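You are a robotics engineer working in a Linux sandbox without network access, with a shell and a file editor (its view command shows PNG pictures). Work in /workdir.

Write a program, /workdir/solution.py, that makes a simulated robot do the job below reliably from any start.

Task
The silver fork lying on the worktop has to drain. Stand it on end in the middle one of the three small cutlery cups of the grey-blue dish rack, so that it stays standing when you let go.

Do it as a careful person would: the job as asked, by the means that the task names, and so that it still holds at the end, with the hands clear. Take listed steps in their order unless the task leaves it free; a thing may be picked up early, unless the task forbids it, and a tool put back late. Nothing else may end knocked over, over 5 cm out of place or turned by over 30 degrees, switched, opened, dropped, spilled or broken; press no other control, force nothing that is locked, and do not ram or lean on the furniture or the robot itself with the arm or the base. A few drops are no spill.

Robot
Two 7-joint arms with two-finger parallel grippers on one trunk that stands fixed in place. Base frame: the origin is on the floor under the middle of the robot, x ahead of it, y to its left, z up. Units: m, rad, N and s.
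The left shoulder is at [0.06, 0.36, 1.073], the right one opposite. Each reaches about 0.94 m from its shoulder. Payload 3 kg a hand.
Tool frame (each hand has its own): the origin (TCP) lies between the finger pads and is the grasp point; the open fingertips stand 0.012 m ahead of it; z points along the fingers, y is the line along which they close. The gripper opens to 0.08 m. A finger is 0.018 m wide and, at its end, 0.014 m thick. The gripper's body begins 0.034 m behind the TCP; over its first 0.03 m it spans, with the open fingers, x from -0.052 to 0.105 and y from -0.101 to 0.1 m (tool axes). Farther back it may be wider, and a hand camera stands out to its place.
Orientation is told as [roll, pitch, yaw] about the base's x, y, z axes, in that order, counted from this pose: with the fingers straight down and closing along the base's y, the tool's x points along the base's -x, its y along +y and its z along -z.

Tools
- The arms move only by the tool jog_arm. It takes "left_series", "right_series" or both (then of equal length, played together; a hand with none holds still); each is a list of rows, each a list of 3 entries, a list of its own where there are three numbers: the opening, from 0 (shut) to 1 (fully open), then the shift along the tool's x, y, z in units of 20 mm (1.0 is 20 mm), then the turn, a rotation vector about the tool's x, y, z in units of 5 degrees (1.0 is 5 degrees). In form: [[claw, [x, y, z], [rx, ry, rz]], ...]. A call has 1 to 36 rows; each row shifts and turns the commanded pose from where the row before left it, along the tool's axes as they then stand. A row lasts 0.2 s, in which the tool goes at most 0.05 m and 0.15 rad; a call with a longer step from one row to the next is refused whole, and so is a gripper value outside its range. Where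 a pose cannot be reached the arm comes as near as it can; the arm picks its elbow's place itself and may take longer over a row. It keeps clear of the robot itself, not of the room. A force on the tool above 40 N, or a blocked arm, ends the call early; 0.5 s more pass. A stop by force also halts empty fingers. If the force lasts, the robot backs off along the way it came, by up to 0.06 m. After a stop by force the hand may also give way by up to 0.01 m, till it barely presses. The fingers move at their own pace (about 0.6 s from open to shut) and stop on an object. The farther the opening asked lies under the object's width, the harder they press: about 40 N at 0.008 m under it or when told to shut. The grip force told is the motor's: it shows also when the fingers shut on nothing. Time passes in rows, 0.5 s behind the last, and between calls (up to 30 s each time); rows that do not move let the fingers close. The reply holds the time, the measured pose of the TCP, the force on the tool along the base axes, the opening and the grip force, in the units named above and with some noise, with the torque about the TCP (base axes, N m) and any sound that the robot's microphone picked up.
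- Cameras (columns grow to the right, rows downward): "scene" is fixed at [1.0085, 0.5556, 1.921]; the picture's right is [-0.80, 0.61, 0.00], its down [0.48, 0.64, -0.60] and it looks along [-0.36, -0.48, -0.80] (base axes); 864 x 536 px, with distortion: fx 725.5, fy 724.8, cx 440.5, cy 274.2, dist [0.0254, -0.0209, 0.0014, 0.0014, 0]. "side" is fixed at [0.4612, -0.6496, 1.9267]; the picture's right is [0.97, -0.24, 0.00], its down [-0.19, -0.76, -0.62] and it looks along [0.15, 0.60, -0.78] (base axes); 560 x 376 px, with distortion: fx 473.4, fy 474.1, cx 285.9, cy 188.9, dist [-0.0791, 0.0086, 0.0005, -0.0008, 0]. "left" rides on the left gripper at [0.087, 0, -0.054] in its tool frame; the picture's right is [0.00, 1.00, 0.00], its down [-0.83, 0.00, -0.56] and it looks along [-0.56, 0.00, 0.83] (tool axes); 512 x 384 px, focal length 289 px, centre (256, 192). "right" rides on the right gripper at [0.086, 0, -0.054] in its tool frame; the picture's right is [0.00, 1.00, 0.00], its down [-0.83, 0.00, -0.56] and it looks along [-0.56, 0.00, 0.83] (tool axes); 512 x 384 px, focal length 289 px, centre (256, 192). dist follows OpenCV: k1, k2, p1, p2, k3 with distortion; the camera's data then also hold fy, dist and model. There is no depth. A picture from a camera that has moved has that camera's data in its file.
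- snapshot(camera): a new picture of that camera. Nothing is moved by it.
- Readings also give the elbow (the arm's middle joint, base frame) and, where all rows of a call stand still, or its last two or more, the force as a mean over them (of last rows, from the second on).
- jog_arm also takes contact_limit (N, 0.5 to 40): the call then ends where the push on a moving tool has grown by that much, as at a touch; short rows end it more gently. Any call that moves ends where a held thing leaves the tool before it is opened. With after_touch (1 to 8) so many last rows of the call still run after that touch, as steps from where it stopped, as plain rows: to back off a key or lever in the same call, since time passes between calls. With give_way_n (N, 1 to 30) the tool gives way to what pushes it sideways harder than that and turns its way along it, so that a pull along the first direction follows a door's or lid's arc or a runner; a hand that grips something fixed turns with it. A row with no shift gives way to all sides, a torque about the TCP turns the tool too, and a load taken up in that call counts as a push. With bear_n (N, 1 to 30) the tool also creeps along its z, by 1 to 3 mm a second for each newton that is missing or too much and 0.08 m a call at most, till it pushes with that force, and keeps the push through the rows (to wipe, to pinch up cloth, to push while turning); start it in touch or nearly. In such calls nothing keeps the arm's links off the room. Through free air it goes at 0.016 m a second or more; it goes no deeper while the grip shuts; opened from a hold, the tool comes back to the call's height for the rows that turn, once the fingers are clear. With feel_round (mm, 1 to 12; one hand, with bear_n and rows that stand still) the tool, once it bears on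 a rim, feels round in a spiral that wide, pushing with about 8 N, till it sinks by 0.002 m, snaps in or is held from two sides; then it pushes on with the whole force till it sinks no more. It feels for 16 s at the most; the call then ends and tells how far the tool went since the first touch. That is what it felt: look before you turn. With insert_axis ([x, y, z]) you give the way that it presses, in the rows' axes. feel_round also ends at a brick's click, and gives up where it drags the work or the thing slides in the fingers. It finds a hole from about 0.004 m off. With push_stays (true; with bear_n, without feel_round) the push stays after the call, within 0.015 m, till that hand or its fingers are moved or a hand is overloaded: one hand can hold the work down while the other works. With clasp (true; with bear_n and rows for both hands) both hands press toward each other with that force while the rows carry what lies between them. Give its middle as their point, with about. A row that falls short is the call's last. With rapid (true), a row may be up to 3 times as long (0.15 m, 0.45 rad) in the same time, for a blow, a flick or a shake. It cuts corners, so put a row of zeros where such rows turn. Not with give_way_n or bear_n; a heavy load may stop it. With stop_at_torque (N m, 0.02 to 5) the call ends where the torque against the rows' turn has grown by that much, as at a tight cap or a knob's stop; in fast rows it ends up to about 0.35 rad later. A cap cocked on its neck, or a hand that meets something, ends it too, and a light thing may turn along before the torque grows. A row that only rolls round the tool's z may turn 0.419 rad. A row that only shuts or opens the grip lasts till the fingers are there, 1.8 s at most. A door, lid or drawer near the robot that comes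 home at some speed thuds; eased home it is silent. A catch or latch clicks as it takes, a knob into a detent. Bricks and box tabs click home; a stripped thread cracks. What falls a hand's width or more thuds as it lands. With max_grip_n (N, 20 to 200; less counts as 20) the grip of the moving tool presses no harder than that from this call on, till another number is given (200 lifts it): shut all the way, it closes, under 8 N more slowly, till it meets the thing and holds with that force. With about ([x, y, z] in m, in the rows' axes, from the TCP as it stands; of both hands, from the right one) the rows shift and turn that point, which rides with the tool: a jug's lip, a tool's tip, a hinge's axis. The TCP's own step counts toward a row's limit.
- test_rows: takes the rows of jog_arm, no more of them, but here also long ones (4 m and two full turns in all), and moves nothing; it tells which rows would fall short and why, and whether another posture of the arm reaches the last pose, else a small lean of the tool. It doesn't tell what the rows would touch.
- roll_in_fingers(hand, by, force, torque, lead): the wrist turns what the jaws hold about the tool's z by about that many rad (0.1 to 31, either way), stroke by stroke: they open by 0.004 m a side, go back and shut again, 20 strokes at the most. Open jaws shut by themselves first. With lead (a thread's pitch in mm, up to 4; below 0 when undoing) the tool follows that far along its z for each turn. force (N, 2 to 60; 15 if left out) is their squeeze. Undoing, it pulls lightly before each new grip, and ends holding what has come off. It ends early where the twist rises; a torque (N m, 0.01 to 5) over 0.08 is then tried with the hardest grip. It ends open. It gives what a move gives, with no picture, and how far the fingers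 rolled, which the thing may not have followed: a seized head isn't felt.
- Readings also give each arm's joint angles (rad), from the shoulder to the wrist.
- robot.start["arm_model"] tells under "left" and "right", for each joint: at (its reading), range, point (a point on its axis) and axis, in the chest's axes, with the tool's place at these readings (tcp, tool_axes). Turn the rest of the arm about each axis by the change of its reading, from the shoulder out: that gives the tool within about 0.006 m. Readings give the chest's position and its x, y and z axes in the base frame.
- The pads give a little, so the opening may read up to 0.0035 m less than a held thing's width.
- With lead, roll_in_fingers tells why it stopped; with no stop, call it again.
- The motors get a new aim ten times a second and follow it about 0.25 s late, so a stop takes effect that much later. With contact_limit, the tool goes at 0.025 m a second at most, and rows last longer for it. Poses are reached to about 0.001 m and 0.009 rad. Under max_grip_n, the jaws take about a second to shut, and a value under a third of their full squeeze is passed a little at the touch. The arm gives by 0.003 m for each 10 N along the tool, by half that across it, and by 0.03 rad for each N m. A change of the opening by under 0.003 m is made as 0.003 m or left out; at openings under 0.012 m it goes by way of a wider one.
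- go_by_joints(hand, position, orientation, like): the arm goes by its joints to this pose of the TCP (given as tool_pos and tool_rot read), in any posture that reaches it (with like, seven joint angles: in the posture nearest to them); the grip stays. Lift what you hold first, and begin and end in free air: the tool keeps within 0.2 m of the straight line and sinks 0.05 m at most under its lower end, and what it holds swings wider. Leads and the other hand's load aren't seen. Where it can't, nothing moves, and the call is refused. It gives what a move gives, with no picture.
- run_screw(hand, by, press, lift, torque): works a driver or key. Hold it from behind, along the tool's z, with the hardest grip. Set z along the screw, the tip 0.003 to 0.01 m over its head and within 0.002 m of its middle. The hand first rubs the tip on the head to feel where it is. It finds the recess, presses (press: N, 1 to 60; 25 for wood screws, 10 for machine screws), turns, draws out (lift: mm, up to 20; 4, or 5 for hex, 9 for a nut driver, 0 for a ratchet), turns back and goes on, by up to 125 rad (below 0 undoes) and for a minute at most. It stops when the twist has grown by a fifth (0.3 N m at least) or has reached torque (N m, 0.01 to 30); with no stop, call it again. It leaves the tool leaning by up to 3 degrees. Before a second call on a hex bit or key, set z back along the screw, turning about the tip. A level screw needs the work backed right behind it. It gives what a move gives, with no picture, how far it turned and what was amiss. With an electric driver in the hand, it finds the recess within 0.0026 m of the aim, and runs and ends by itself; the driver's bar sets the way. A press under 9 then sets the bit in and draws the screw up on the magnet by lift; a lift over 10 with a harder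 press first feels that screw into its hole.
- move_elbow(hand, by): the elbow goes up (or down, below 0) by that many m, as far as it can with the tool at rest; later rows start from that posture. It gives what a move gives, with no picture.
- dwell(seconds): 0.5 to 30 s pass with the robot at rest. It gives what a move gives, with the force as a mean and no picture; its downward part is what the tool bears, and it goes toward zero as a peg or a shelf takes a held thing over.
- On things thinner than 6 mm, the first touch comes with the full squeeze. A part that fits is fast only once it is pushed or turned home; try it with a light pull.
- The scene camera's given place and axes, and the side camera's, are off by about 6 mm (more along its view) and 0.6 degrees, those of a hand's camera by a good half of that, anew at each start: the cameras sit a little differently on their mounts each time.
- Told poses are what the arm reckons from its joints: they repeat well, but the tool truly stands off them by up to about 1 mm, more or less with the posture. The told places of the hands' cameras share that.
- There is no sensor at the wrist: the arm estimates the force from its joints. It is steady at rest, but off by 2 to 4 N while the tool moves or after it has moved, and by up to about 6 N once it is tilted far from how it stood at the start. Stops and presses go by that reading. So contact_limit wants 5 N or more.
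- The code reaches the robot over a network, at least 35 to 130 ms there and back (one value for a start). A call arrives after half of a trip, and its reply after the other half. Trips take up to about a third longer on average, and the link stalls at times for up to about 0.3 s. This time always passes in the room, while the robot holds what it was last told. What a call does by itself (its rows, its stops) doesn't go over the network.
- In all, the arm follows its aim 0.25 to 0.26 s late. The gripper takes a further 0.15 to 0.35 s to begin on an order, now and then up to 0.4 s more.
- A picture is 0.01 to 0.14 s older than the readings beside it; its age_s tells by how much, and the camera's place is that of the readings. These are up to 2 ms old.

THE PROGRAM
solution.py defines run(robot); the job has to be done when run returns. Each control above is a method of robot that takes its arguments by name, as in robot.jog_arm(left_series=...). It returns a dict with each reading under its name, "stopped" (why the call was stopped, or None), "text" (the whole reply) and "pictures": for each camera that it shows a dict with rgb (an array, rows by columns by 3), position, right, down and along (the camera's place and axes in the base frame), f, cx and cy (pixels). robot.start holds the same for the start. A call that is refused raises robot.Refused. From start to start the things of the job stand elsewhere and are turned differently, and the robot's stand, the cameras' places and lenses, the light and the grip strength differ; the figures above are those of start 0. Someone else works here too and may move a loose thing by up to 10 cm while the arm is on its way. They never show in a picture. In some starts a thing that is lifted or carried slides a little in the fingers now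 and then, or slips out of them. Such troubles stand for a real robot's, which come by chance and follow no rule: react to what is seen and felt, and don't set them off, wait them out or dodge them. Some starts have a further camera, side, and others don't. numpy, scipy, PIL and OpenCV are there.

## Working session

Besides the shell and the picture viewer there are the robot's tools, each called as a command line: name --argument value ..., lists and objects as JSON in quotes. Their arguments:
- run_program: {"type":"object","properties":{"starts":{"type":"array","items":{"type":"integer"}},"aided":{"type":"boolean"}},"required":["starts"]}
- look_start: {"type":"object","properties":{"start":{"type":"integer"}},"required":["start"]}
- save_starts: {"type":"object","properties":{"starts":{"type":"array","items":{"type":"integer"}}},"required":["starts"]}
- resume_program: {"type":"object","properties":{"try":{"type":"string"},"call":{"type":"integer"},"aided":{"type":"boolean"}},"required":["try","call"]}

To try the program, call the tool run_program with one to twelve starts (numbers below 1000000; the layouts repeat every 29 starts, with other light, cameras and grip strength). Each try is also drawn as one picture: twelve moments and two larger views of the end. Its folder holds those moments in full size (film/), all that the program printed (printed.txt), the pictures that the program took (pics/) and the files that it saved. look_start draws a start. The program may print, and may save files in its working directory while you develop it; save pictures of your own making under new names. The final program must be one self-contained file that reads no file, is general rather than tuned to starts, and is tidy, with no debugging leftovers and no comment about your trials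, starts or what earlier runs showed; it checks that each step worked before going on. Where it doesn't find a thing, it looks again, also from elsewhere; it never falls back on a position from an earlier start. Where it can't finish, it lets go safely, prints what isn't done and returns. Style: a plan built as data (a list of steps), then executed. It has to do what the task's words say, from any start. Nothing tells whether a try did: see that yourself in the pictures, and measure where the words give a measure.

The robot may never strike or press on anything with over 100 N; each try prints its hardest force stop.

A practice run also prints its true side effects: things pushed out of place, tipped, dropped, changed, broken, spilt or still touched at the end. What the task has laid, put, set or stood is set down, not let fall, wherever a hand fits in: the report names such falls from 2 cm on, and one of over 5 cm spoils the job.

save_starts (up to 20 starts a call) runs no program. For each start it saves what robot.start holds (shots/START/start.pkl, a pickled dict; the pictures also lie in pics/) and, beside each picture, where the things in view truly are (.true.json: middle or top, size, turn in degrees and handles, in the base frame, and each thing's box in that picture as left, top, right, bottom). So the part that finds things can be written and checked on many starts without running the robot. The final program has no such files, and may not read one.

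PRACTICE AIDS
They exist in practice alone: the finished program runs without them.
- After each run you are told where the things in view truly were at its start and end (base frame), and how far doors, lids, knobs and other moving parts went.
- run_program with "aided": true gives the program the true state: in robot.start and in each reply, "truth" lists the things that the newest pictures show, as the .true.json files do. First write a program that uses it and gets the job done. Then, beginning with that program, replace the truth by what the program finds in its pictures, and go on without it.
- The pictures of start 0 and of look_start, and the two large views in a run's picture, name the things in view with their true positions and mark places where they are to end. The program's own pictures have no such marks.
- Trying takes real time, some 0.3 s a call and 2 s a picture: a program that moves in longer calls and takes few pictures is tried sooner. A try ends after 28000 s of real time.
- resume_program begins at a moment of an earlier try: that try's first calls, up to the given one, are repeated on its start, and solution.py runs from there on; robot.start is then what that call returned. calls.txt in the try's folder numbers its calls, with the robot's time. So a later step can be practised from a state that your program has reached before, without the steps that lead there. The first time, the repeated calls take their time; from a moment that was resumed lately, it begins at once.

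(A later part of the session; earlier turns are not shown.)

```bash
cd /workdir && cat p2_motion.py p3_plan.py
```

```text
# ---------------------------------------------------------------- arms and room

# A box with rounded upright edges.
Box = namedtuple("Box", "pose half rounding")

# The hand as rows of balls in its tool frame, in mm: from, to, radius.
HAND_ROWS = (
    ((0, -82, -55), (0, 82, -55), 23), ((0, -74, -83), (0, 74, -83), 32),
    ((9, -92, -44), (9, 92, -44), 12), ((-9, -92, -44), (-9, 92, -44), 12),
    ((-38, 0, -51), (-38, 0, -64), 21), ((92, 0, -60), (92, 0, -60), 25),
    ((35, 0, -87), (70, 0, -72), 16), ((0, -60, -120), (0, 60, -115), 30),
    ((0, 0, -135), (0, 0, -250), 50))
RISES = (0, 0, 0.025, 0.05, 0.09, 0.14)     # heights of the arches that a route may take
RESTING = np.array([0.3, 0.3, 0.0, 1.7, 0.0, 1.1, 0.0])
SEEDS = np.array([np.r_[RESTING[:4], roll, bend, twist] for twist in (-3.0, -1.5, 0.0, 1.5)
                  for roll, bend in ((0.0, 1.1), (-1.2, 0.6))])


def box(pose, low, high, rounding=0.0):
    low, high = np.array(low), np.array(high)
    return Box(pose @ frame((low + high) / 2), (high - low) / 2, rounding)


def corners(block):
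    return carry(block.pose, block.half * list(itertools.product((-1, 1), repeat=3)))


def ball_rows(rows):
    """Balls (x, y, z, radius), in m, that fill rows given in mm."""
    balls = []
    for first, last, radius in rows:
        count = 1 + int(np.ceil(np.linalg.norm(np.subtract(last, first)) / (1.2 * radius)))
        balls.append(np.c_[np.linspace(first, last, count), np.full(count, radius)])
    return np.vstack(balls) / 1000


def finger_balls(opening):
    side = 500 * opening
    return ball_rows([((0, sign * (side + 7), 4), (0, sign * (side + 16), -28), 11)
                      for sign in (-1, 1)])


def fork_balls(pose):
    along = np.linspace(-0.092, 0.092, 13)
    return np.c_[carry(pose, spine(FORK_SHAPE, along)), half_width(FORK_SHAPE, along) + 0.002]


def placed(balls, poses):
    centres = carry(poses, balls[:, :3])
    return np.concatenate([centres, np.broadcast_to(balls[:, 3:], centres[..., :1].shape)], -1)


def clearance(balls, boxes):
    """The least gap between each set of balls and any of the boxes."""
    def outside(first, second):
        return (np.hypot(np.maximum(first, 0), np.maximum(second, 0))
                + np.minimum(np.maximum(first, second), 0))

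    least = np.full(balls.shape[:-2], np.inf)
    for pose, half, rounding in boxes:
        excess = np.abs((balls[..., :3] - pose[:3, 3]) @ pose[:3, :3]) - half
        level = outside(excess[..., 0] + rounding, excess[..., 1] + rounding) - rounding
        least = np.minimum(least, (outside(level, excess[..., 2]) - balls[..., 3]).min(-1))
    return least


HAND_BALLS = ball_rows(HAND_ROWS)


class Arm:
    """The kinematics and the bulk of one arm; its methods take many postures at once."""

    def __init__(self, start, hand):
        model = start["arm_model"][hand]
        chest = frame(start["chest position"], np.transpose(start["chest axes"]))
        self.zero = np.array(model["at"])
        self.low, self.high = np.transpose(model["range"])
        self.points = carry(chest, model["point"])
        self.axes = np.array(model["axis"]) @ chest[:3, :3].T
        self.tool = chest @ frame(model["tcp"], np.transpose(model["tool_axes"]))

    def forward(self, postures):
        """The tool's poses, and the places and axes of the joints."""
        chain = np.tile(np.eye(4), (len(postures), 1, 1))
        points, axes = [], []
        for angles, point, axis in zip((postures - self.zero).T, self.points, self.axes):
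            points.append(chain[:, :3, :3] @ point + chain[:, :3, 3])
            axes.append(chain[:, :3, :3] @ axis)
            chain = displaced(chain, np.outer(angles, np.r_[0, 0, 0, axis]), point)
        return chain @ self.tool, np.stack(points, 1), np.stack(axes, 1)

    def strain(self, postures):
        """Where each joint stands in its range, from -1 to 1."""
        return (2 * postures - self.low - self.high) / (self.high - self.low)

    def solve(self, poses, postures, rounds=50):
        """Postures that reach the poses, found from these first guesses, and whether they do."""
        for remaining in range(rounds, 0, -1):
            tools, points, axes = self.forward(postures)
            twist = Rotation.from_matrix(poses[..., :3, :3] @ tools[:, :3, :3].swapaxes(1, 2))
            error = np.c_[4 * (poses[..., :3, 3] - tools[:, :3, 3]), twist.as_rotvec()]
            columns = np.dstack([4 * np.cross(axes, tools[:, None, :3, 3] - points), axes])
            jacobian = columns.swapaxes(1, 2)
            strain = self.strain(postures)[..., None]
            ease = -(0.05 * strain + 0.3 * strain ** 7) * (remaining > 8)
            step = ease + columns @ np.linalg.solve(jacobian @ columns + 0.004 * np.eye(6),
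                                                    error[..., None] - jacobian @ ease)
            step /= np.maximum(1, np.abs(step).max(1, keepdims=True) / 0.3)
            postures = np.clip(postures + step[..., 0], self.low + 0.12, self.high - 0.12)
        return postures, np.linalg.norm(error, axis=1) < 0.004

    def reach(self, poses, near):
        """For each pose, an easy posture close to the one given, and whether there is any."""
        seeds = np.vstack([near, SEEDS])
        postures, reached = self.solve(np.repeat(poses, len(seeds), 0),
                                       np.tile(seeds, (len(poses), 1)))
        cost = (0.2 * np.linalg.norm(postures - near, axis=1) + 100 * ~reached
                + np.linalg.norm((postures - RESTING)[:, :5], axis=1)
                + 2 * np.sum(self.strain(postures) ** 8, 1) + 3 * (postures[:, 5] < 0.25))
        best = cost.reshape(-1, len(seeds)).argmin(1) + len(seeds) * np.arange(len(poses))
        return postures[best], reached[best]

    def bulk(self, postures):
        """The tool's poses, and balls that cover the hand without its fingers, and the forearm."""
        tools, points, _ = self.forward(postures)
        forearm = np.linspace(points[:, 3], points[:, 4], 6, axis=1)
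        forearm = np.dstack([forearm, np.full(forearm.shape[:2], 0.08)])
        return tools, np.concatenate([placed(HAND_BALLS, tools), forearm], 1)


class Room:
    """What has been found so far, and the space that it takes."""

    def __init__(self):
        self.rack = self.toaster = self.spoon = self.fork = None

    def area(self, bounds):
        """Bounds that are told from the middle cup, in the base frame."""
        return np.repeat(self.rack[:2, 3], 2) + bounds

    def free_spot(self):
        """A spot on the worktop far enough beside the rack for the hand to turn round."""
        return np.r_[self.rack[:2, 3] + (0.03, -0.315), 0]

    def fixtures(self):
        """The worktop, the wall cupboards and the back, which is shunned till the toaster is seen."""
        if self.rack is None:
            return [box(frame(), (0, -2, 0), (2, 2, WORKTOP + 0.15))]
        foot = frame((*self.rack[:2, 3], WORKTOP))
        back = 0.15 if self.toaster is None else 0.34
        return [box(foot, (-0.13, -2, -1), (1, 2, 0)), box(foot, (0.15, -2, 0.47), (1, 2, 2)),
                box(foot, (back, -2, 0), (1, 2, 2))]

    def tall_things(self):
        shapes = ((self.rack, (-0.039, -0.153, -RACK_HEIGHT), (0.45, 0.163, 0), 0.028),
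                  (self.toaster, (0, -0.215, -0.105), (0.162, 0.065, 0.085), 0.015))
        return [box(*shape) for shape in shapes if shape[0] is not None]

    def things(self):
        if self.spoon is None:
            return self.tall_things()
        return self.tall_things() + [
            box(self.spoon, (-0.095, -0.007, 0), (0.04, 0.007, 0.018), 0.005),
            box(self.spoon, (0.035, -0.02, 0), (0.095, 0.02, 0.018), 0.015)]

    def gaps(self, arm, postures, tips, touching=False):
        """The room left in each posture; tips are the balls of the fingers and their load."""
        tools, bulk = arm.bulk(postures)
        everything = self.things() + self.fixtures()
        return np.minimum(clearance(bulk, everything),
                          clearance(placed(tips, tools), self.things() if touching else everything))


def find_route(arm, room, first, last, tips, rises=RISES):
    """Postures that lead from the first to the last with room to spare, or None.

    Stops on the way keep the tool near the straight line, or on an arch over it.
    """
    ends = arm.forward(np.array([first, last]))[0][:, :3, 3]
    fewest = int(np.abs(last - first).max() / 1.0) + 1
    routes = []
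    for number, rise in enumerate(rises):
        share = np.linspace(0, 1, fewest + min(2 * number, 3) + 1)[:, None]
        stops = first + share * (last - first)
        poses = arm.forward(stops)[0]
        poses[:, :3, 3] = ends[0] + share * (ends[1] - ends[0]) + rise * (Z - X / 4)
        stops[1:-1] = arm.solve(poses, stops, 14)[0][1:-1]
        path = np.linspace(stops[:-1], stops[1:], 14, axis=1).reshape(-1, 7)
        gaps = room.gaps(arm, path, tips)
        if gaps.min() >= min(0.015, gaps[0] - 0.004, gaps[-1] - 0.004):
            return stops[1:]
        routes.append((gaps.min(), stops[1:]))
    gap, stops = max(routes, key=lambda route: route[0])
    return stops if gap > 0.004 else None


# ---------------------------------------------------------------- planning

Step = namedtuple("Step", "action arguments", defaults=[()])

# Where along the fork the fingers take it, which end the hand's camera is over (1: the tines,
# -1: the handle), by how many degrees the hand leans away from that end, and by how many it
# stands askew, so that the fork swings into line as the fingers shut.
Grip = namedtuple("Grip", "along facing tilt skew", defaults=[0])

HOVER = 0.07                    # height of the look before a grasp
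LIFT = 0.035                    # height at which the fork is moved over the worktop

SURVEY = [Step("find_rack"), Step("find_toaster"), Step("find_cutlery")]
LEAVING = [Step("let_go"), Step("withdraw"), Step("check_standing")]


def face_up(fork):
    return fork[2, 2] > 0


def opening_for(grip):
    return 2 * half_width(FORK_SHAPE, grip.along) + 0.018 + 0.0004 * abs(grip.skew)


def fingertip_level(axes):
    """The height of the TCP at which the fingertips touch the worktop."""
    return WORKTOP + 0.012 * abs(axes[2, 2]) + 0.009 * abs(axes[2, 0])


def tips_down(place, bearing, tilt):
    """The tool's pose with the fingertips on the worktop and the camera toward a bearing."""
    axes = turn(Z, bearing + 180) @ turn(Y, tilt) @ FINGERS_DOWN
    return frame((*place[:2], fingertip_level(axes)), axes)


def grasp_pose(fork, grip):
    place = carry(fork, spine(FORK_SHAPE, [grip.along]))[0]
    return tips_down(place, heading(fork) + 90 * (1 - grip.facing) + grip.skew, grip.tilt)


def swung(fork, grip):
    """The fork's pose once the fingers have shut on it."""
    pivot = frame(carry(fork, spine(FORK_SHAPE, [grip.along]))[0])
    return pivot @ frame(axes=turn(Z, grip.skew)) @ np.linalg.inv(pivot) @ fork


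def held_pose(fork, grip):
    """The same in the tool frame."""
    return np.linalg.inv(grasp_pose(fork, grip)) @ swung(fork, grip)


def standing_pose(rack, in_hand, bearing=5):
    """The tool's pose at which the held fork stands upright on the floor of the middle cup."""
    facing = np.sign(in_hand[0, 0])
    down = facing * in_hand[:3, 0]
    across = Y - down[1] * down
    across /= np.linalg.norm(across)
    axes = turn(Z, heading(rack) + bearing) @ np.array([np.cross(down, across), across, -down])
    low_part = carry(in_hand, spine(FORK_SHAPE, facing * np.linspace(0.03, 0.097, 12))) @ axes.T
    middle = (low_part.min(0) + low_part.max(0)) / 2
    return frame(rack[:3, 3] - (*middle[:2], low_part[:, 2].min() + CUP_DEPTH), axes)


def standing_grips(fork):
    """Grips that leave enough of the fork free to reach the cup's floor, the best first."""
    holds = ((-0.03, 1), (-0.045, 1)) if face_up(fork) else ((0.055, -1),)
    return [Grip(*hold, tilt) for hold in holds for tilt in (30, 37, 25)]


def shifting_grips(room):
    """Grips that will do to lay the fork elsewhere, the best first."""
    fork = room.fork
    places = (-0.02, -0.04, -0.06, 0.08, -0.075, -0.087) if face_up(fork) else (0.055, 0.075, -0.08)
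    grips = [Grip(along, facing, tilt, skew) for skew in (0, 15, -15, 30, -30) for along in places
             for tilt in (15, 0, 30, -15, 40) for facing in (1, -1)]
    return [grip for grip in grips
            if not grip.skew or clearance(fork_balls(swung(fork, grip)), room.things()) > 0.004]


def room_to_work(arm, room, poses, openings, height=HOVER):
    """For poses on the worktop: the least gap on the way down to each, and the postures above."""
    gaps, upper = np.full(len(poses), -1.0), np.zeros((len(poses), 7))
    roomy = np.flatnonzero(clearance(placed(HAND_BALLS, poses), room.things()) > 0)
    if len(roomy):
        upper[roomy], reached = arm.reach(shifted(poses[roomy], height * Z), RESTING)
        lower, follows = arm.solve(poses[roomy], upper[roomy], 20)
        for index, last in itertools.compress(zip(roomy, lower), reached & follows):
            if np.abs(upper[index] - last).max() < 0.6:
                gaps[index] = room.gaps(arm, np.linspace(upper[index], last, 4),
                                        finger_balls(openings[index]), touching=True).min()
    return gaps, upper


def room_for_grips(arm, room, choices):
    """The same for pairs of a fork's pose and a grip."""
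    poses = np.array([grasp_pose(*choice) for choice in choices])
    return room_to_work(arm, room, poses, [opening_for(grip) for _, grip in choices])


def ranked(gaps):
    """The choices that leave the hand room, by that room and by their own order."""
    merit = np.minimum(gaps, 0.015) - np.linspace(0, 0.006, len(gaps))
    return [index for index in np.argsort(-merit) if gaps[index] > 0.004]


def picking_steps(grip, posture):
    return [Step("open_to", (opening_for(grip),)),
            Step("travel", ("right", posture)),
            Step("close_in", (grip, 0.02)),
            Step("close_in", (grip, 0.006)),
            Step("feel_for_worktop"),
            Step("take_hold", (grip,)),
            Step("rise", (LIFT,)),
            Step("check_hold")]


def standing_plan(arm, room):
    """Steps that take the fork as it lies and stand it in the cup, if the hand has the room."""
    grips = standing_grips(room.fork)
    gaps, postures = room_for_grips(arm, room, [(room.fork, grip) for grip in grips])
    for grip, gap, posture in zip(grips, gaps, postures):
        if gap > 0.012:
            return picking_steps(grip, posture) + [
                Step("carry_to_cup"), Step("aim_at_cup"), Step("lower_into_cup"),
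                *LEAVING]
    return None


def better_places(arm, room):
    """Poses of the fork on the free worktop; first those from which it can be stood up."""
    level = np.linalg.inv(frame((*room.fork[:2, 3], 0), turn(Z, heading(room.fork)))) @ room.fork
    places = [frame(room.free_spot() + (x, y, 0), turn(Z, heading(room.fork) + degrees)) @ level
              for degrees in sorted(range(-180, 180, 20), key=abs)
              for x in (-0.01, 0.03) for y in (0.015, -0.015)]
    places = [place for place in places if clearance(fork_balls(place), room.things()) > 0.025]
    grip = standing_grips(room.fork)[0]
    gaps, postures = room_for_grips(arm, room, [(place, grip) for place in places])
    good = (gaps > 0.018) & (np.abs(arm.strain(postures)).max(1) < 0.8)
    nearer = [place for place in places[:24] if gap_between(place, room.fork)[0] > 0.07]
    return list(itertools.compress(places, good)) + nearer


def shifting_plan(arm, room):
    """Steps that lay the fork where the hand has room to take it well, if it can be gripped."""
    grips, places = shifting_grips(room), better_places(arm, room)
    gaps, postures = room_for_grips(arm, room, [(room.fork, grip) for grip in grips])
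    for index in ranked(gaps)[:6] if places else ():
        grip, grasp = grips[index], grasp_pose(room.fork, grips[index])
        tips = np.vstack([finger_balls(0.01), fork_balls(held_pose(room.fork, grip))])
        first = arm.solve(shifted(grasp, LIFT * Z), postures[[index]])[0][0]
        poses = np.array([grasp_pose(place, grip._replace(skew=0)) for place in places])
        there, lasts = room_to_work(arm, room, poses, [opening_for(grip)] * len(poses), LIFT)
        for last in lasts[(there > 0.008) & (np.abs(lasts - first).max(1) < 3.3)][::2]:
            if find_route(arm, room, first, last, tips, RISES[:4]) is not None:
                return picking_steps(grip, postures[index]) + [
                    Step("travel", ("right", last, RISES[:4])), Step("lay_down"),
                    Step("let_go"), Step("lift_clear")]
    return None


def nudging_plan(arm, room):
    """Steps that push the fork sideways, with shut fingers, toward the free worktop."""
    strokes = []
    for along, skew, tilt, side in itertools.product(
            (0.005, -0.04, 0.05, -0.08), (0, 30, -30, 60, -60, 90), (15, 30, 0, 40, -15), (90, 270)):
        point = carry(room.fork, spine(FORK_SHAPE, [along]))[0]
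        off = (room.free_spot() - point) @ room.fork[:3, 1]
        way = np.copysign(1, off) * room.fork[:3, 1]
        behind = half_width(FORK_SHAPE, along) + 0.022 + 0.005 * (skew != 0)
        strokes.append([shifted(tips_down(point + run * way, heading(room.fork) + side + skew, tilt),
                                0.006 * Z) for run in (-behind, np.clip(abs(off), 0.04, 0.08) - 0.012)])
    strokes = np.array(strokes)
    gaps, postures = room_to_work(arm, room, strokes.reshape(-1, 4, 4), [0] * 2 * len(strokes))
    for index in ranked(gaps.reshape(-1, 2).min(1))[:1]:
        first, last = strokes[index]
        return [Step("open_to", (0,)), Step("travel", ("right", postures[2 * index])),
                Step("track_fork"), Step("stroke", (first,)), Step("stroke", (last,)),
                Step("stroke", (0.9 * last + 0.1 * first,)), Step("lift_clear")]
    return None


def handling_plan(arm, room):
    """The steps that stand the fork up, or else those that bring it to where that can be done."""
    plan = standing_plan(arm, room) or shifting_plan(arm, room) or nudging_plan(arm, room)
    if plan is None:
        raise Setback("the hand has no room at the fork")
    return plan


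def clearing_plan(holding, at_cup):
    """The steps that leave the right hand empty and clear of everything after a setback."""
    if holding:
        return [Step("lift_clear"), Step("carry_back"), Step("lay_down"), Step("let_go"),
                Step("lift_clear")]
    return LEAVING if at_cup else [Step("let_go"), Step("lift_clear")]
```

```bash
cd /workdir && cat p4_job.py; cat mk.sh dev_log.py dv.sh ev.py sh.py
```

```text
# ---------------------------------------------------------------- doing

def camera_over(place, bearing, dip):
    """The tool's pose that has its camera at a place, looking along a bearing and dip down."""
    axes = turn(Z, bearing) @ turn(Y, dip - 56) @ FINGERS_DOWN
    return frame(np.asarray(place) - axes @ CAMERA_MOUNT, axes)


class Job:
    """The robot, what it knows, and the actions that steps can name."""

    def __init__(self, robot):
        self.robot, self.readings = robot, robot.start
        self.arms = {hand: Arm(robot.start, hand) for hand in HANDS}
        self.mounts = {hand: camera_mount(robot.start["pictures"][hand], self.pose(hand))
                       for hand in HANDS}
        self.room = Room()
        self.opening = FULL_OPENING
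        self.grip = None            # the grip for which the fingers were last shut
        self.in_hand = None         # the fork's pose in the tool frame, while it is held
        self.upright = None         # the pose that it is to have in the cup, once it is over it
        self.done = False

    def execute(self, plan):
        for action, arguments in plan:
            getattr(self, action)(*arguments)

    # Readings and plain moves.

    def pose(self, hand="right"):
        axes = Rotation.from_euler("xyz", self.readings[hand + "_tool_rot"]).as_matrix()
        return frame(self.readings[hand + "_tool_pos"], axes @ FINGERS_DOWN)

    def posture(self, hand="right"):
        return np.array(self.readings[hand + "_joint angles"])

    def width(self, hand="right"):
        return self.readings[hand + "_gripper_width"]

    def command(self, control, **arguments):
        """Make a call, see that the fork is still held, and tell whether the call was stopped."""
        try:
            self.readings = control(**arguments)
        except self.robot.Refused as refusal:
            raise Setback(f"a move was refused ({refusal})") from None
        if self.in_hand is not None and self.width() < EMPTY:
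            self.in_hand = None
            raise Setback("the fork slipped out of the fingers")
        return bool(self.readings["stopped"])

    def slide(self, goal, stride=0.025, **guards):
        """Move the right tool in a straight line; tell whether something stopped it."""
        way = np.linalg.inv(self.pose()) @ goal
        twist = Rotation.from_matrix(way[:3, :3]).as_rotvec()
        count = max(np.linalg.norm(way[:3, 3]) / stride, np.linalg.norm(twist) / 0.08)
        count = min(int(count) + 1, 36)
        rows = [[self.opening / FULL_OPENING,
                 (Rotation.from_rotvec(-twist * k / count).apply(way[:3, 3]) / count / 0.02).tolist(),
                 (np.degrees(twist) / count / 5).tolist()] for k in range(count)]
        return self.command(self.robot.jog_arm, right_series=rows, **guards)

    def open_to(self, opening):
        self.opening = opening
        self.command(self.robot.jog_arm,
                     right_series=[[opening / FULL_OPENING, [0, 0, 0], [0, 0, 0]]] * 3)

    def rise(self, height):
        self.slide(shifted(self.pose(), height * Z), 0.015)

    def lift_clear(self):
        """Go straight up till the fingers and their load are well over the worktop or the rack."""
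        tips = placed(self.tips(), self.pose())
        level = WORKTOP + (HOVER if self.upright is None else RACK_HEIGHT + 0.025)
        missing = level - (tips[:, 2] - tips[:, 3]).min()
        if missing > 0.005:
            self.rise(missing)
        self.upright = None

    def tips(self, hand="right"):
        fingers = finger_balls(self.width(hand))
        loaded = hand == "right" and self.in_hand is not None
        return np.vstack([fingers, fork_balls(self.in_hand)]) if loaded else fingers

    def travel(self, hand, posture, rises=RISES):
        arm = self.arms[hand]
        route = find_route(arm, self.room, self.posture(hand), posture, self.tips(hand), rises)
        if route is None:
            raise Setback("there is no free way for the arm")
        for stop, pose in zip(route, arm.forward(route)[0]):
            angles = Rotation.from_matrix(pose[:3, :3] @ FINGERS_DOWN).as_euler("xyz")
            self.command(self.robot.go_by_joints, hand=hand, position=pose[:3, 3].tolist(),
                         orientation=angles.tolist(), like=stop.tolist())
            if gap_between(self.pose(hand), pose)[0] > 0.02:
                raise Setback("the arm did not get where it was sent")

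    def move_to(self, hand, pose):
        postures, reached = self.arms[hand].reach(pose[None], self.posture(hand))
        if not reached[0]:
            raise Setback("a pose is out of reach")
        self.travel(hand, postures[0])

    def look(self, hand, least=0.75):
        picture = self.robot.snapshot(camera=hand)["pictures"][hand]
        return View(picture, self.pose(hand), self.mounts[hand], self.width(hand), least)

    def views(self, hand, origin, looks, least=0.75):
        """Go from look to look, as far as they can be reached, and yield what the camera sees."""
        for offset, bearing, dip in looks:
            try:
                self.move_to(hand, camera_over(origin[:3, 3] + offset, bearing, dip))
            except Setback:
                continue
            yield self.look(hand, least)

    # Finding things.

    def track_rack(self):
        """Tell whether the left camera shows the rack where it was, or very near."""
        match = follow_rack(self.look("left", 0.5), self.room.rack)
        return match.score > 0.38 and gap_between(match.pose, self.room.rack)[0] < 0.008

    def find_rack(self):
        """Find the rack with the left camera, which then keeps watch on the middle cup."""
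        if self.room.rack is not None and self.track_rack():
            return
        for view in self.views("left", frame(), RACK_LOOKS):
            match = match_rack(view)
            if match.score > 0.55:
                self.room.rack = match.pose
                offset, bearing, dip = CUP_LOOKS[0]
                self.move_to("left", camera_over(match.pose[:3, 3] + offset, bearing, dip))
                return
        raise Setback("the dish rack was not found")

    def find_toaster(self):
        looks = TOASTER_LOOKS if self.room.toaster is None else ()
        for view in self.views("right", self.room.rack, looks):
            match = match_toaster(view, self.room.area(TOASTER_AREA))
            if match.score > 0.6:
                self.room.toaster = match.pose
                return

    def seek_fork(self, view, area):
        for block in self.room.tall_things():
            view.hide(corners(block))
        return match_fork(view, area)

    def look_closer(self, fork):
        """A second opinion on what may be the fork."""
        looks = [(turn(Z, bearing) @ (-0.08, 0, 0.18), bearing, 64) for bearing in (20, -20, 60)]
        for view in self.views("right", fork, looks):
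            return self.seek_fork(view, np.repeat(fork[:2, 3], 2) + (-0.08, 0.08, -0.08, 0.08))
        return Match(0, fork)

    def find_cutlery(self):
        area = self.room.area(CUTLERY_AREA)
        for view in self.views("right", self.room.rack, FORK_LOOKS):
            fork = self.seek_fork(view, area)
            if 0.25 < fork.score < 0.41:
                fork = self.look_closer(fork.pose)
            if fork.score >= 0.41:
                self.room.fork = fork.pose
                view.hide(corners(box(fork.pose, (-0.1, -0.015, 0), (0.1, 0.015, 0.02))))
                spoon = match_spoon(view, area)
                if spoon.score > 0.45:
                    self.room.spoon = spoon.pose
                return
        raise Setback("the fork was not found on the worktop")

    def track_fork(self):
        """See that the fork still lies where it did, and take its pose more exactly."""
        view = self.look("right", 0.3)
        if view.share(FORK, self.room.fork) > 0.25:
            match = follow_lying(view, self.room.fork)
            distance, angle = gap_between(match.pose, self.room.fork)
            if match.score < 0.45 or distance > 0.012 or angle > 8:
                raise Setback("the fork is no longer where it lay")
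            self.room.fork = match.pose

    # Taking the fork and laying it down.

    def close_in(self, grip, height):
        self.track_fork()
        self.stroke(shifted(grasp_pose(self.room.fork, grip), height * Z))

    def stroke(self, goal):
        if self.slide(goal, contact_limit=8):
            raise Setback("the hand met something on its way")

    def feel_for_worktop(self):
        here = self.pose()
        goal = shifted(here, (fingertip_level(here[:3, :3]) - here[2, 3]) * Z)
        self.slide(shifted(goal, -0.003 * Z), 0.001, contact_limit=5)
        if self.pose()[2, 3] > goal[2, 3] + 0.0025:
            raise Setback("the fingers came down on something")
        self.slide(shifted(goal, 0.0008 * Z))

    def take_hold(self, grip):
        self.track_fork()
        self.grip = grip
        self.open_to(0)
        if abs(self.width() - 2 * half_width(FORK_SHAPE, grip.along)) > 0.005:
            raise Setback("the fingers did not close on the fork")
        self.room.fork = swung(self.room.fork, grip)
        self.in_hand = np.linalg.inv(self.pose()) @ self.room.fork
        self.in_hand[1, 3] = 0

    def check_hold(self):
        """See how the fork sits in the fingers now."""
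        view = self.look("right", 0.3)
        if view.share(FORK, self.pose() @ self.in_hand) > 0.25:
            match = follow_held(view, self.pose(), self.in_hand)
            if match.score < 0.45:
                raise Setback("the fork is not seen in the fingers")
            self.in_hand = np.linalg.inv(self.pose()) @ match.pose

    def carry_back(self):
        grasp = grasp_pose(self.room.fork, self.grip._replace(skew=0))
        sag = WORKTOP - fork_balls(grasp @ self.in_hand)[:, 2].min()
        self.move_to("right", shifted(grasp, (LIFT + max(0, sag)) * Z))

    def lay_down(self):
        here = self.pose()
        goal = shifted(here, (fingertip_level(here[:3, :3]) + 0.001 - here[2, 3]) * Z)
        self.slide(goal, 0.004, contact_limit=6)

    def let_go(self):
        self.in_hand = None
        if self.grip is not None:
            self.open_to(opening_for(self.grip) + 0.006 * (self.upright is not None))
            self.grip = None

    # Standing it in the cup.

    def over_cup(self):
        return shifted(standing_pose(self.room.rack, self.in_hand), (CUP_DEPTH + 0.025) * Z)

    def carry_to_cup(self):
        self.move_to("right", self.over_cup())

    def aim_at_cup(self):
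        self.upright = standing_pose(self.room.rack, self.in_hand) @ self.in_hand
        if not self.track_rack():
            raise Setback("the rack is no longer where it stood")
        self.check_hold()
        hand = placed(np.vstack([HAND_BALLS, finger_balls(0.03)]),
                      standing_pose(self.room.rack, self.in_hand))
        if clearance(hand, self.room.things() + self.room.fixtures()) < 0.003:
            raise Setback("the fork sits badly in the fingers")
        self.slide(self.over_cup())
        distance, angle = gap_between(self.pose(), self.over_cup())
        if distance > 0.005 or angle > 4:
            raise Setback("the fork could not be held upright over the cup")

    def lower_into_cup(self):
        for height, stride, limit in ((0.06, 0.005, 6), (0.008, 0.005, 6), (-0.004, 0.001, 5)):
            goal = standing_pose(self.room.rack, self.in_hand)
            if self.slide(shifted(goal, height * Z), stride, contact_limit=limit):
                break
        if self.pose()[2, 3] > goal[2, 3] + 0.015:
            raise Setback("the fork caught before it reached the cup's floor")

    def withdraw(self):
        self.slide(self.pose() @ frame(-0.09 * Z), 0.015)

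    def check_standing(self):
        upright, self.upright = self.upright, None
        near = self.look("right")
        for view in self.views("left", self.room.rack, CUP_LOOKS):
            if match_standing([near, view], upright).score > 0.45:
                self.done = True
                return
        raise Setback("the fork is not seen standing in the cup")

    def clear(self):
        self.execute(clearing_plan(self.in_hand is not None, self.upright is not None))


def run(robot):
    job = Job(robot)
    for _ in range(ROUNDS):
        try:
            job.clear()
            if not job.done:
                job.execute(SURVEY)
                job.execute(handling_plan(job.arms["right"], job.room))
        except Setback as setback:
            print(f"Setback: {setback}.")
        if job.done:
            print("The fork stands in the middle cup.")
            return
    print("Not done: the fork does not stand in the middle cup.")
#!/bin/bash
cd /workdir; cat p0_head.py p1_vision.py p2_motion.py p3_plan.py p4_job.py "$@" > solution.py; python -c "import ast;ast.parse(open('solution.py').read())"


# ======== development hooks
import pickle, time
LOG = []
import builtins
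_DEV = open('dev.txt', 'w')
def dprint(*a):
    builtins.print(*a, file=_DEV); _DEV.flush()
def print(*a):
    builtins.print(*a); dprint('PRINT', *a)
def _fork(r):
    return next((t for t in r.get('truth', []) if t['name'] == 'fork'), None)
_cmd, _look, _run = Job.command, Job.look, run
_J = []
def _execute(self, plan):
    _J[:] = [self]
    for action, arguments in plan:
        self.action = action
        dprint('STEP', action, [np.round(a, 2).tolist() if isinstance(a, np.ndarray) and a.ndim == 1 else a for a in arguments if not (isinstance(a, np.ndarray) and a.ndim > 1)])
        getattr(self, action)(*arguments)
def _command(self, control, **kw):
    try:
        return _cmd(self, control, **kw)
    finally:
        r = self.readings; h = kw.get('hand', 'right')
        if 'camera' not in kw:
            dprint('   t=%.1f' % r['t'], 'go' if 'like' in kw else 'jog', h[0], r[h + '_tool_pos'], r[h + '_tool_rot'], 'q', np.round(r[h + '_joint angles'], 2).tolist(), 'dq %.2f' % np.abs(np.array(kw['like']) - r[h + '_joint angles']).max() if 'like' in kw else '', 'F', r[h + '_wrist_force'], 'w', r[h + '_gripper_width'], r['stopped'] or '', [k for k in ('sound',) if k in r and r[k]] and r['sound'] or '')
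def _look2(self, hand, least=0.75):
    r = self.robot.snapshot(camera=hand); pic = r['pictures'][hand]; v = View(pic, self.pose(hand), self.mounts[hand], self.width(hand), least)
    self.truth = r.get('truth', [])
    LOG.append(dict(hand=hand, action=getattr(self, 'action', ''), picture=pic, tool=self.pose(hand), width=self.width(hand), mount=self.mounts[hand], truth=self.truth, right=self.pose(), right_width=self.width(), in_hand=self.in_hand, upright=self.upright, least=least, room=dict(vars(self.room))))
    f = _fork(r)
    dprint('   look', len(LOG) - 1, 't=%.1f' % r.get('t', -1), hand, f and {k: f[k] for k in f if k in ('centre', 'yaw', 'tilt', 'foot_top_z')})
    return v
Job.execute, Job.command, Job.look = _execute, _command, _look2
def _wrap(name):
    fn = globals()[name]
    def w(*a, **k):
        m = fn(*a, **k); j = _J[0]; P = m.pose; txt = ''
        f = next((t for t in getattr(j, 'truth', []) if t['name'] == 'fork'), None)
        if name in ('match_fork', 'follow_lying') and f:
            d = np.linalg.inv(frame((*f['centre'][:2], .9), turn(Z, f['yaw']))) @ P
            txt = 'err %.1f %.1f %.1f' % (d[0, 3] * 1e3, d[1, 3] * 1e3, heading(d))
        if name == 'follow_lying': txt += ' share %.2f' % a[0].share(FORK, a[1])
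        if name == 'follow_held':
            txt = 'moved %.1f mm %.1f deg share %.2f' % (*(np.array(gap_between(P, a[1] @ a[2])) * (1e3, 1)), a[0].share(FORK, P))
        if name == 'follow_rack': txt = 'moved %.1f mm %.1f deg' % (*(np.array(gap_between(P, a[1])) * (1e3, 1)),)
        if name == 'match_standing': txt = 'lean %.0f' % np.degrees(np.arccos(abs(P[2, 0])))
        dprint('      M', name, '%.2f' % m.score, np.round(P[:3, 3], 4).tolist(), '%.1f' % heading(P), 'DOWN' if name in ('match_fork', 'follow_lying') and P[2, 2] < 0 else '', txt)
        return m
    globals()[name] = w
for _n in ('match_rack', 'follow_rack', 'match_toaster', 'match_spoon', 'match_fork', 'follow_lying', 'follow_held', 'match_standing'): _wrap(_n)
def run(robot):
    try:
        _run(robot)
    finally:
        pickle.dump(LOG, open('log.pkl', 'wb'))
#!/bin/bash
# short view of a run's log
grep -v '^   t=' /workdir/runs/$1/dev.txt | sed "s/np.float64//g; s/'centre': //; s/'foot_top_z'/z/" | cut -c1-${2:-150}
import sys,glob,re,pickle,numpy as np
for d in sorted(glob.glob(f'runs/{sys.argv[1]}*')):
    L=open(d+'/dev.txt').read().split('\n');print('==',d[5:]);last='';tl=0;t=0;step='';pos=''
    for i,l in enumerate(L):
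        m=re.match(r'   t=([\d.]+) \w+ (\w) (\[.*?\])',l)
        if m: t=float(m[1]);pos=m[3]
        if l.startswith('STEP'): step=l.split()[1]
        if l.startswith('STEP rise'): tl=t
        if l.startswith('STEP close_in') and '0.02]' in l: print('   grip',l[19:].split(')')[0],'at',last)
        if l.startswith('STEP stroke') and 'track' in prev: print('   nudge at',last)
        if l.startswith('STEP'): prev=l
        m=re.match(r"   look \d+ \S+ \w+ \{'centre': (\[.*?\]), 'yaw': (\S+), 'tilt': (\d+)",l)
        if m: last=f'{m[1]} {m[2]} tilt {m[3]}'
        if l.startswith('PRINT'): print('  ',l[6:],f'[{step}; {t-tl:.1f}s after lift; tcp {pos}]' if 'slip' in l else f'[{step}]')
    S={}
    for l in L:
        m=re.match(r'      M (\w+) (\S+)',l)
        if m: S.setdefault(m[1],[]).append(float(m[2]))
    print('     ',' | '.join(k.replace('match_','').replace('follow_','f.')+' '+' '.join('%.2f'%x for x in sorted(v)[:3]) for k,v in S.items()))
import pickle,sys,cv2,numpy as np
from mont import mont
L=pickle.load(open(f'runs/{sys.argv[1]}/log.pkl','rb'));idx=list(map(int,sys.argv[3:])) or range(len(L));ims=[]
for k in idx:
    i=(255*(L[k]['picture']['rgb'][...,::-1]/255.)**.8).astype(np.uint8);cv2.putText(i,f"{k} {L[k]['hand']} {L[k]['action']}",(5,20),0,.7,(0,255,255),2);ims.append(i)
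o=mont(ims,int(sys.argv[2]));f=min(1,1600/o.shape[1]);cv2.imwrite('v/a.png',cv2.resize(o,None,fx=f,fy=f,interpolation=cv2.INTER_AREA))
```

```bash
cd /workdir && ls runs && cat t17.py && cat t18.py && cat base.py | head -30; cat t12.py
```

```text
003_start4
004_start4
005_start11
006_start11
007_start15
007_start3
008_start13
008_start2
008_start4
009_start32
009_start34
009_start37
009_start38
009_start40
009_start45
009_start49
009_start55
012_start0
012_start15
012_start27
012_start7
013_start1
013_start10
013_start12
013_start14
013_start15
013_start16
013_start17
013_start19
013_start24
013_start3
013_start5
013_start6
from ds import *
from multiprocessing import Pool
cv2.setNumThreads(1)
def work(a):
    n,k,e=a;v=view(e);F=tfork(e);room=Room();room.rack=e['room']['rack'];room.toaster=shifted(room.rack,(.152,-.4465,.017))
    v.hide_boxes(room.things());area=room.area(CUTLERY_AREA)
    m=match_fork(v,area);sh=v.share(FORK,F)
    v.hide(carry(F, list(itertools.product((-0.1, 0.1), (-0.015, 0.015), (0, 0.02)))))
    f=match_fork(v,area)
    return '%s %d share %.2f  %.2f %s %s | false %.2f at %s'%(n,k,sh,m.score,err(m.pose,F),'DOWN' if m.pose[2,2]<0 else '',f.score,(f.pose[:2,3]-room.rack[:2,3])*100)
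A=[]
for n,L in logs():
    c=0
    for k,e in enumerate(L):
        if e['action'] in('survey','find_cutlery') and tfork(e) is not None and e['picture']['along'][2]<-.75:
            c+=1
            if c<=(5 if 'start15' in n else 4 if 'start49' in n else 2): A.append((n,k,e))
with Pool(2) as p: print('\n'.join(p.map(work,A)))
from ds import *
from multiprocessing import Pool
cv2.setNumThreads(1)
def work(a):
    n,k,e=a;v=view(e);F=tfork(e)
    if e['action']=='close_in': v.least=.3
    up=follow_lying(v,F);dn=follow_lying(v,F@FACE_DOWN)
    r=np.linalg.inv(F)@np.r_[v.eye,1]
    return (e['action'],np.degrees(np.arctan2(abs(r[1]),r[2])),up.score,dn.score,n,k,np.linalg.norm(r[:3]))
A=[]
for n,L in logs():
    for k,e in enumerate(L):
        f=thing(e,'fork')
        if f and f['tilt']==0 and (e['action'] in('survey','find_cutlery','find_toaster') or e['action']=='close_in' and L[k-1]['action']!='close_in') and not('012_start15'==n and k>10): A.append((n,k,e))
with Pool(2) as p: R=p.map(work,A)
pickle.dump(R,open('v/ud.pkl','wb'))
import collections
for act in ('far','close_in'):
    S=[r for r in R if (r[0]=='close_in')==(act=='close_in') and r[2]>.4]
    for lo in range(0,50,5):
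        d=np.array([r[2]-r[3] for r in S if lo<=r[1]<lo+5])
        if len(d): print(act,lo,len(d),'min %.2f mean %.2f'%(d.min(),d.mean()))
import numpy as np, pickle, cv2
from scipy.spatial.transform import Rotation as Rot
DOWN=np.diag([-1.,1.,-1.])
def rpy(r): return Rot.from_euler('xyz',r).as_matrix()@DOWN
def to_rpy(R): return Rot.from_matrix(R@DOWN).as_euler('xyz')
def pose(s,h): return np.array(s[h+'_tool_pos']),rpy(s[h+'_tool_rot'])
def rows(p0,R0,p1,R1,claw,step=.04,turn=.13,n=None):
    rv=Rot.from_matrix(R0.T@R1).as_rotvec()
    if n is None: n=max(1,int(np.ceil(max(np.linalg.norm(p1-p0)/step,np.linalg.norm(rv)/turn))))
    out=[];R=R0
    for i in range(n):
        out.append([claw,(R.T@(p1-p0)/n/.02).tolist(),(rv/n/np.radians(5)).tolist()])
        R=R@Rot.from_rotvec(rv/n).as_matrix()
    return out
class B:
    def __init__(s,robot): s.r=robot;s.s=robot.start;s.claw={'left':1.,'right':1.};s.log=[]
    def move(s,h,p,R,claw=None,step=.04,turn=.13,**kw):
        if claw is not None: s.claw[h]=claw
        rs=rows(*pose(s.s,h),np.array(p,float),R,s.claw[h],step,turn)
        for i in range(0,len(rs),36):
            s.s=s.r.jog_arm(**{h+'_series':rs[i:i+36]},**kw)
        q,Q=pose(s.s,h)
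        print('move',h,np.round(p,3),'err',np.round(q-p,4),np.round(Rot.from_matrix(Q@R.T).as_rotvec(),3),s.s['stopped'],s.s[h+'_joint angles'],s.s[h+'_wrist_force'],s.s[h+'_gripper_width'],list(s.s.get('pictures',{})))
        return s.s
    def snap(s,c,tag=''):
        r=s.r.snapshot(camera=c);r['tag']=tag;s.log.append(r);return r['pictures'][c]
    def save(s): pickle.dump(s.log,open('log.pkl','wb'))
import sys
exec(open('t7.py').read().split("if __name__")[0])
rng=np.random.default_rng(int(sys.argv[1]));im=np.full((900,1000,3),255,np.uint8)
P=lambda x,y:(int(100-y*1400),int(600-x*1400))
cv2.rectangle(im,P(-.0385,-.1525),P(.45,.1625),(200,100,0),2);cv2.rectangle(im,P(.156,-.659),P(.312,-.383),(0,0,0),2);cv2.line(im,P(-.072,-.476),P(.116,-.476),(0,150,0),4);cv2.line(im,P(-.1,.1),P(-.1,-.7),(0,0,0),1)
cnt={};N=0;bad=[]
while N<int(sys.argv[2]):
    s=rng.integers(29);d=pickle.load(open(f'shots/{s}/start.pkl','rb'));T=truth(s);c=cup(T)
    a=rng.uniform(0,6.28);f=np.array(T['fork']['centre'])+rng.uniform(.03,.1)*np.array([np.cos(a),np.sin(a),0]);yaw=T['fork']['yaw']+rng.uniform(-12,12)
    room=mkroom(c,f,yaw);arm=Arm(d,'right')
    if clearance(fork_balls(room.fork),room.things())<.005 or f[0]-c[0]<-.075: continue
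    N+=1;k='direct';p=standing_plan(arm,room)
    if p is None: k='shift';p=shifting_plan(arm,room)
    if p is None and 'nudging_plan' in globals(): k='nudge';p=nudging_plan(arm,room)
    if p is None: k='none'
    if k in('none','nudge'): bad.append((int(s),f,yaw))
    cnt[k]=cnt.get(k,0)+1
    e=carry(room.fork,[[-.097,0,0],[.097,0,0]])[:,:2]-c[:2];col={'direct':(210,210,210),'shift':(200,230,180),'none':(0,0,255),'nudge':(255,0,255)}[k]
    cv2.line(im,P(*e[0]),P(*e[1]),col,1+(k in('none','nudge')));cv2.circle(im,P(*e[1]),4,col,-1)
print(cnt);cv2.imwrite(f'v/cov{sys.argv[1]}.png',im);pickle.dump(bad,open(f'v/bad{sys.argv[1]}.pkl','wb'))
```

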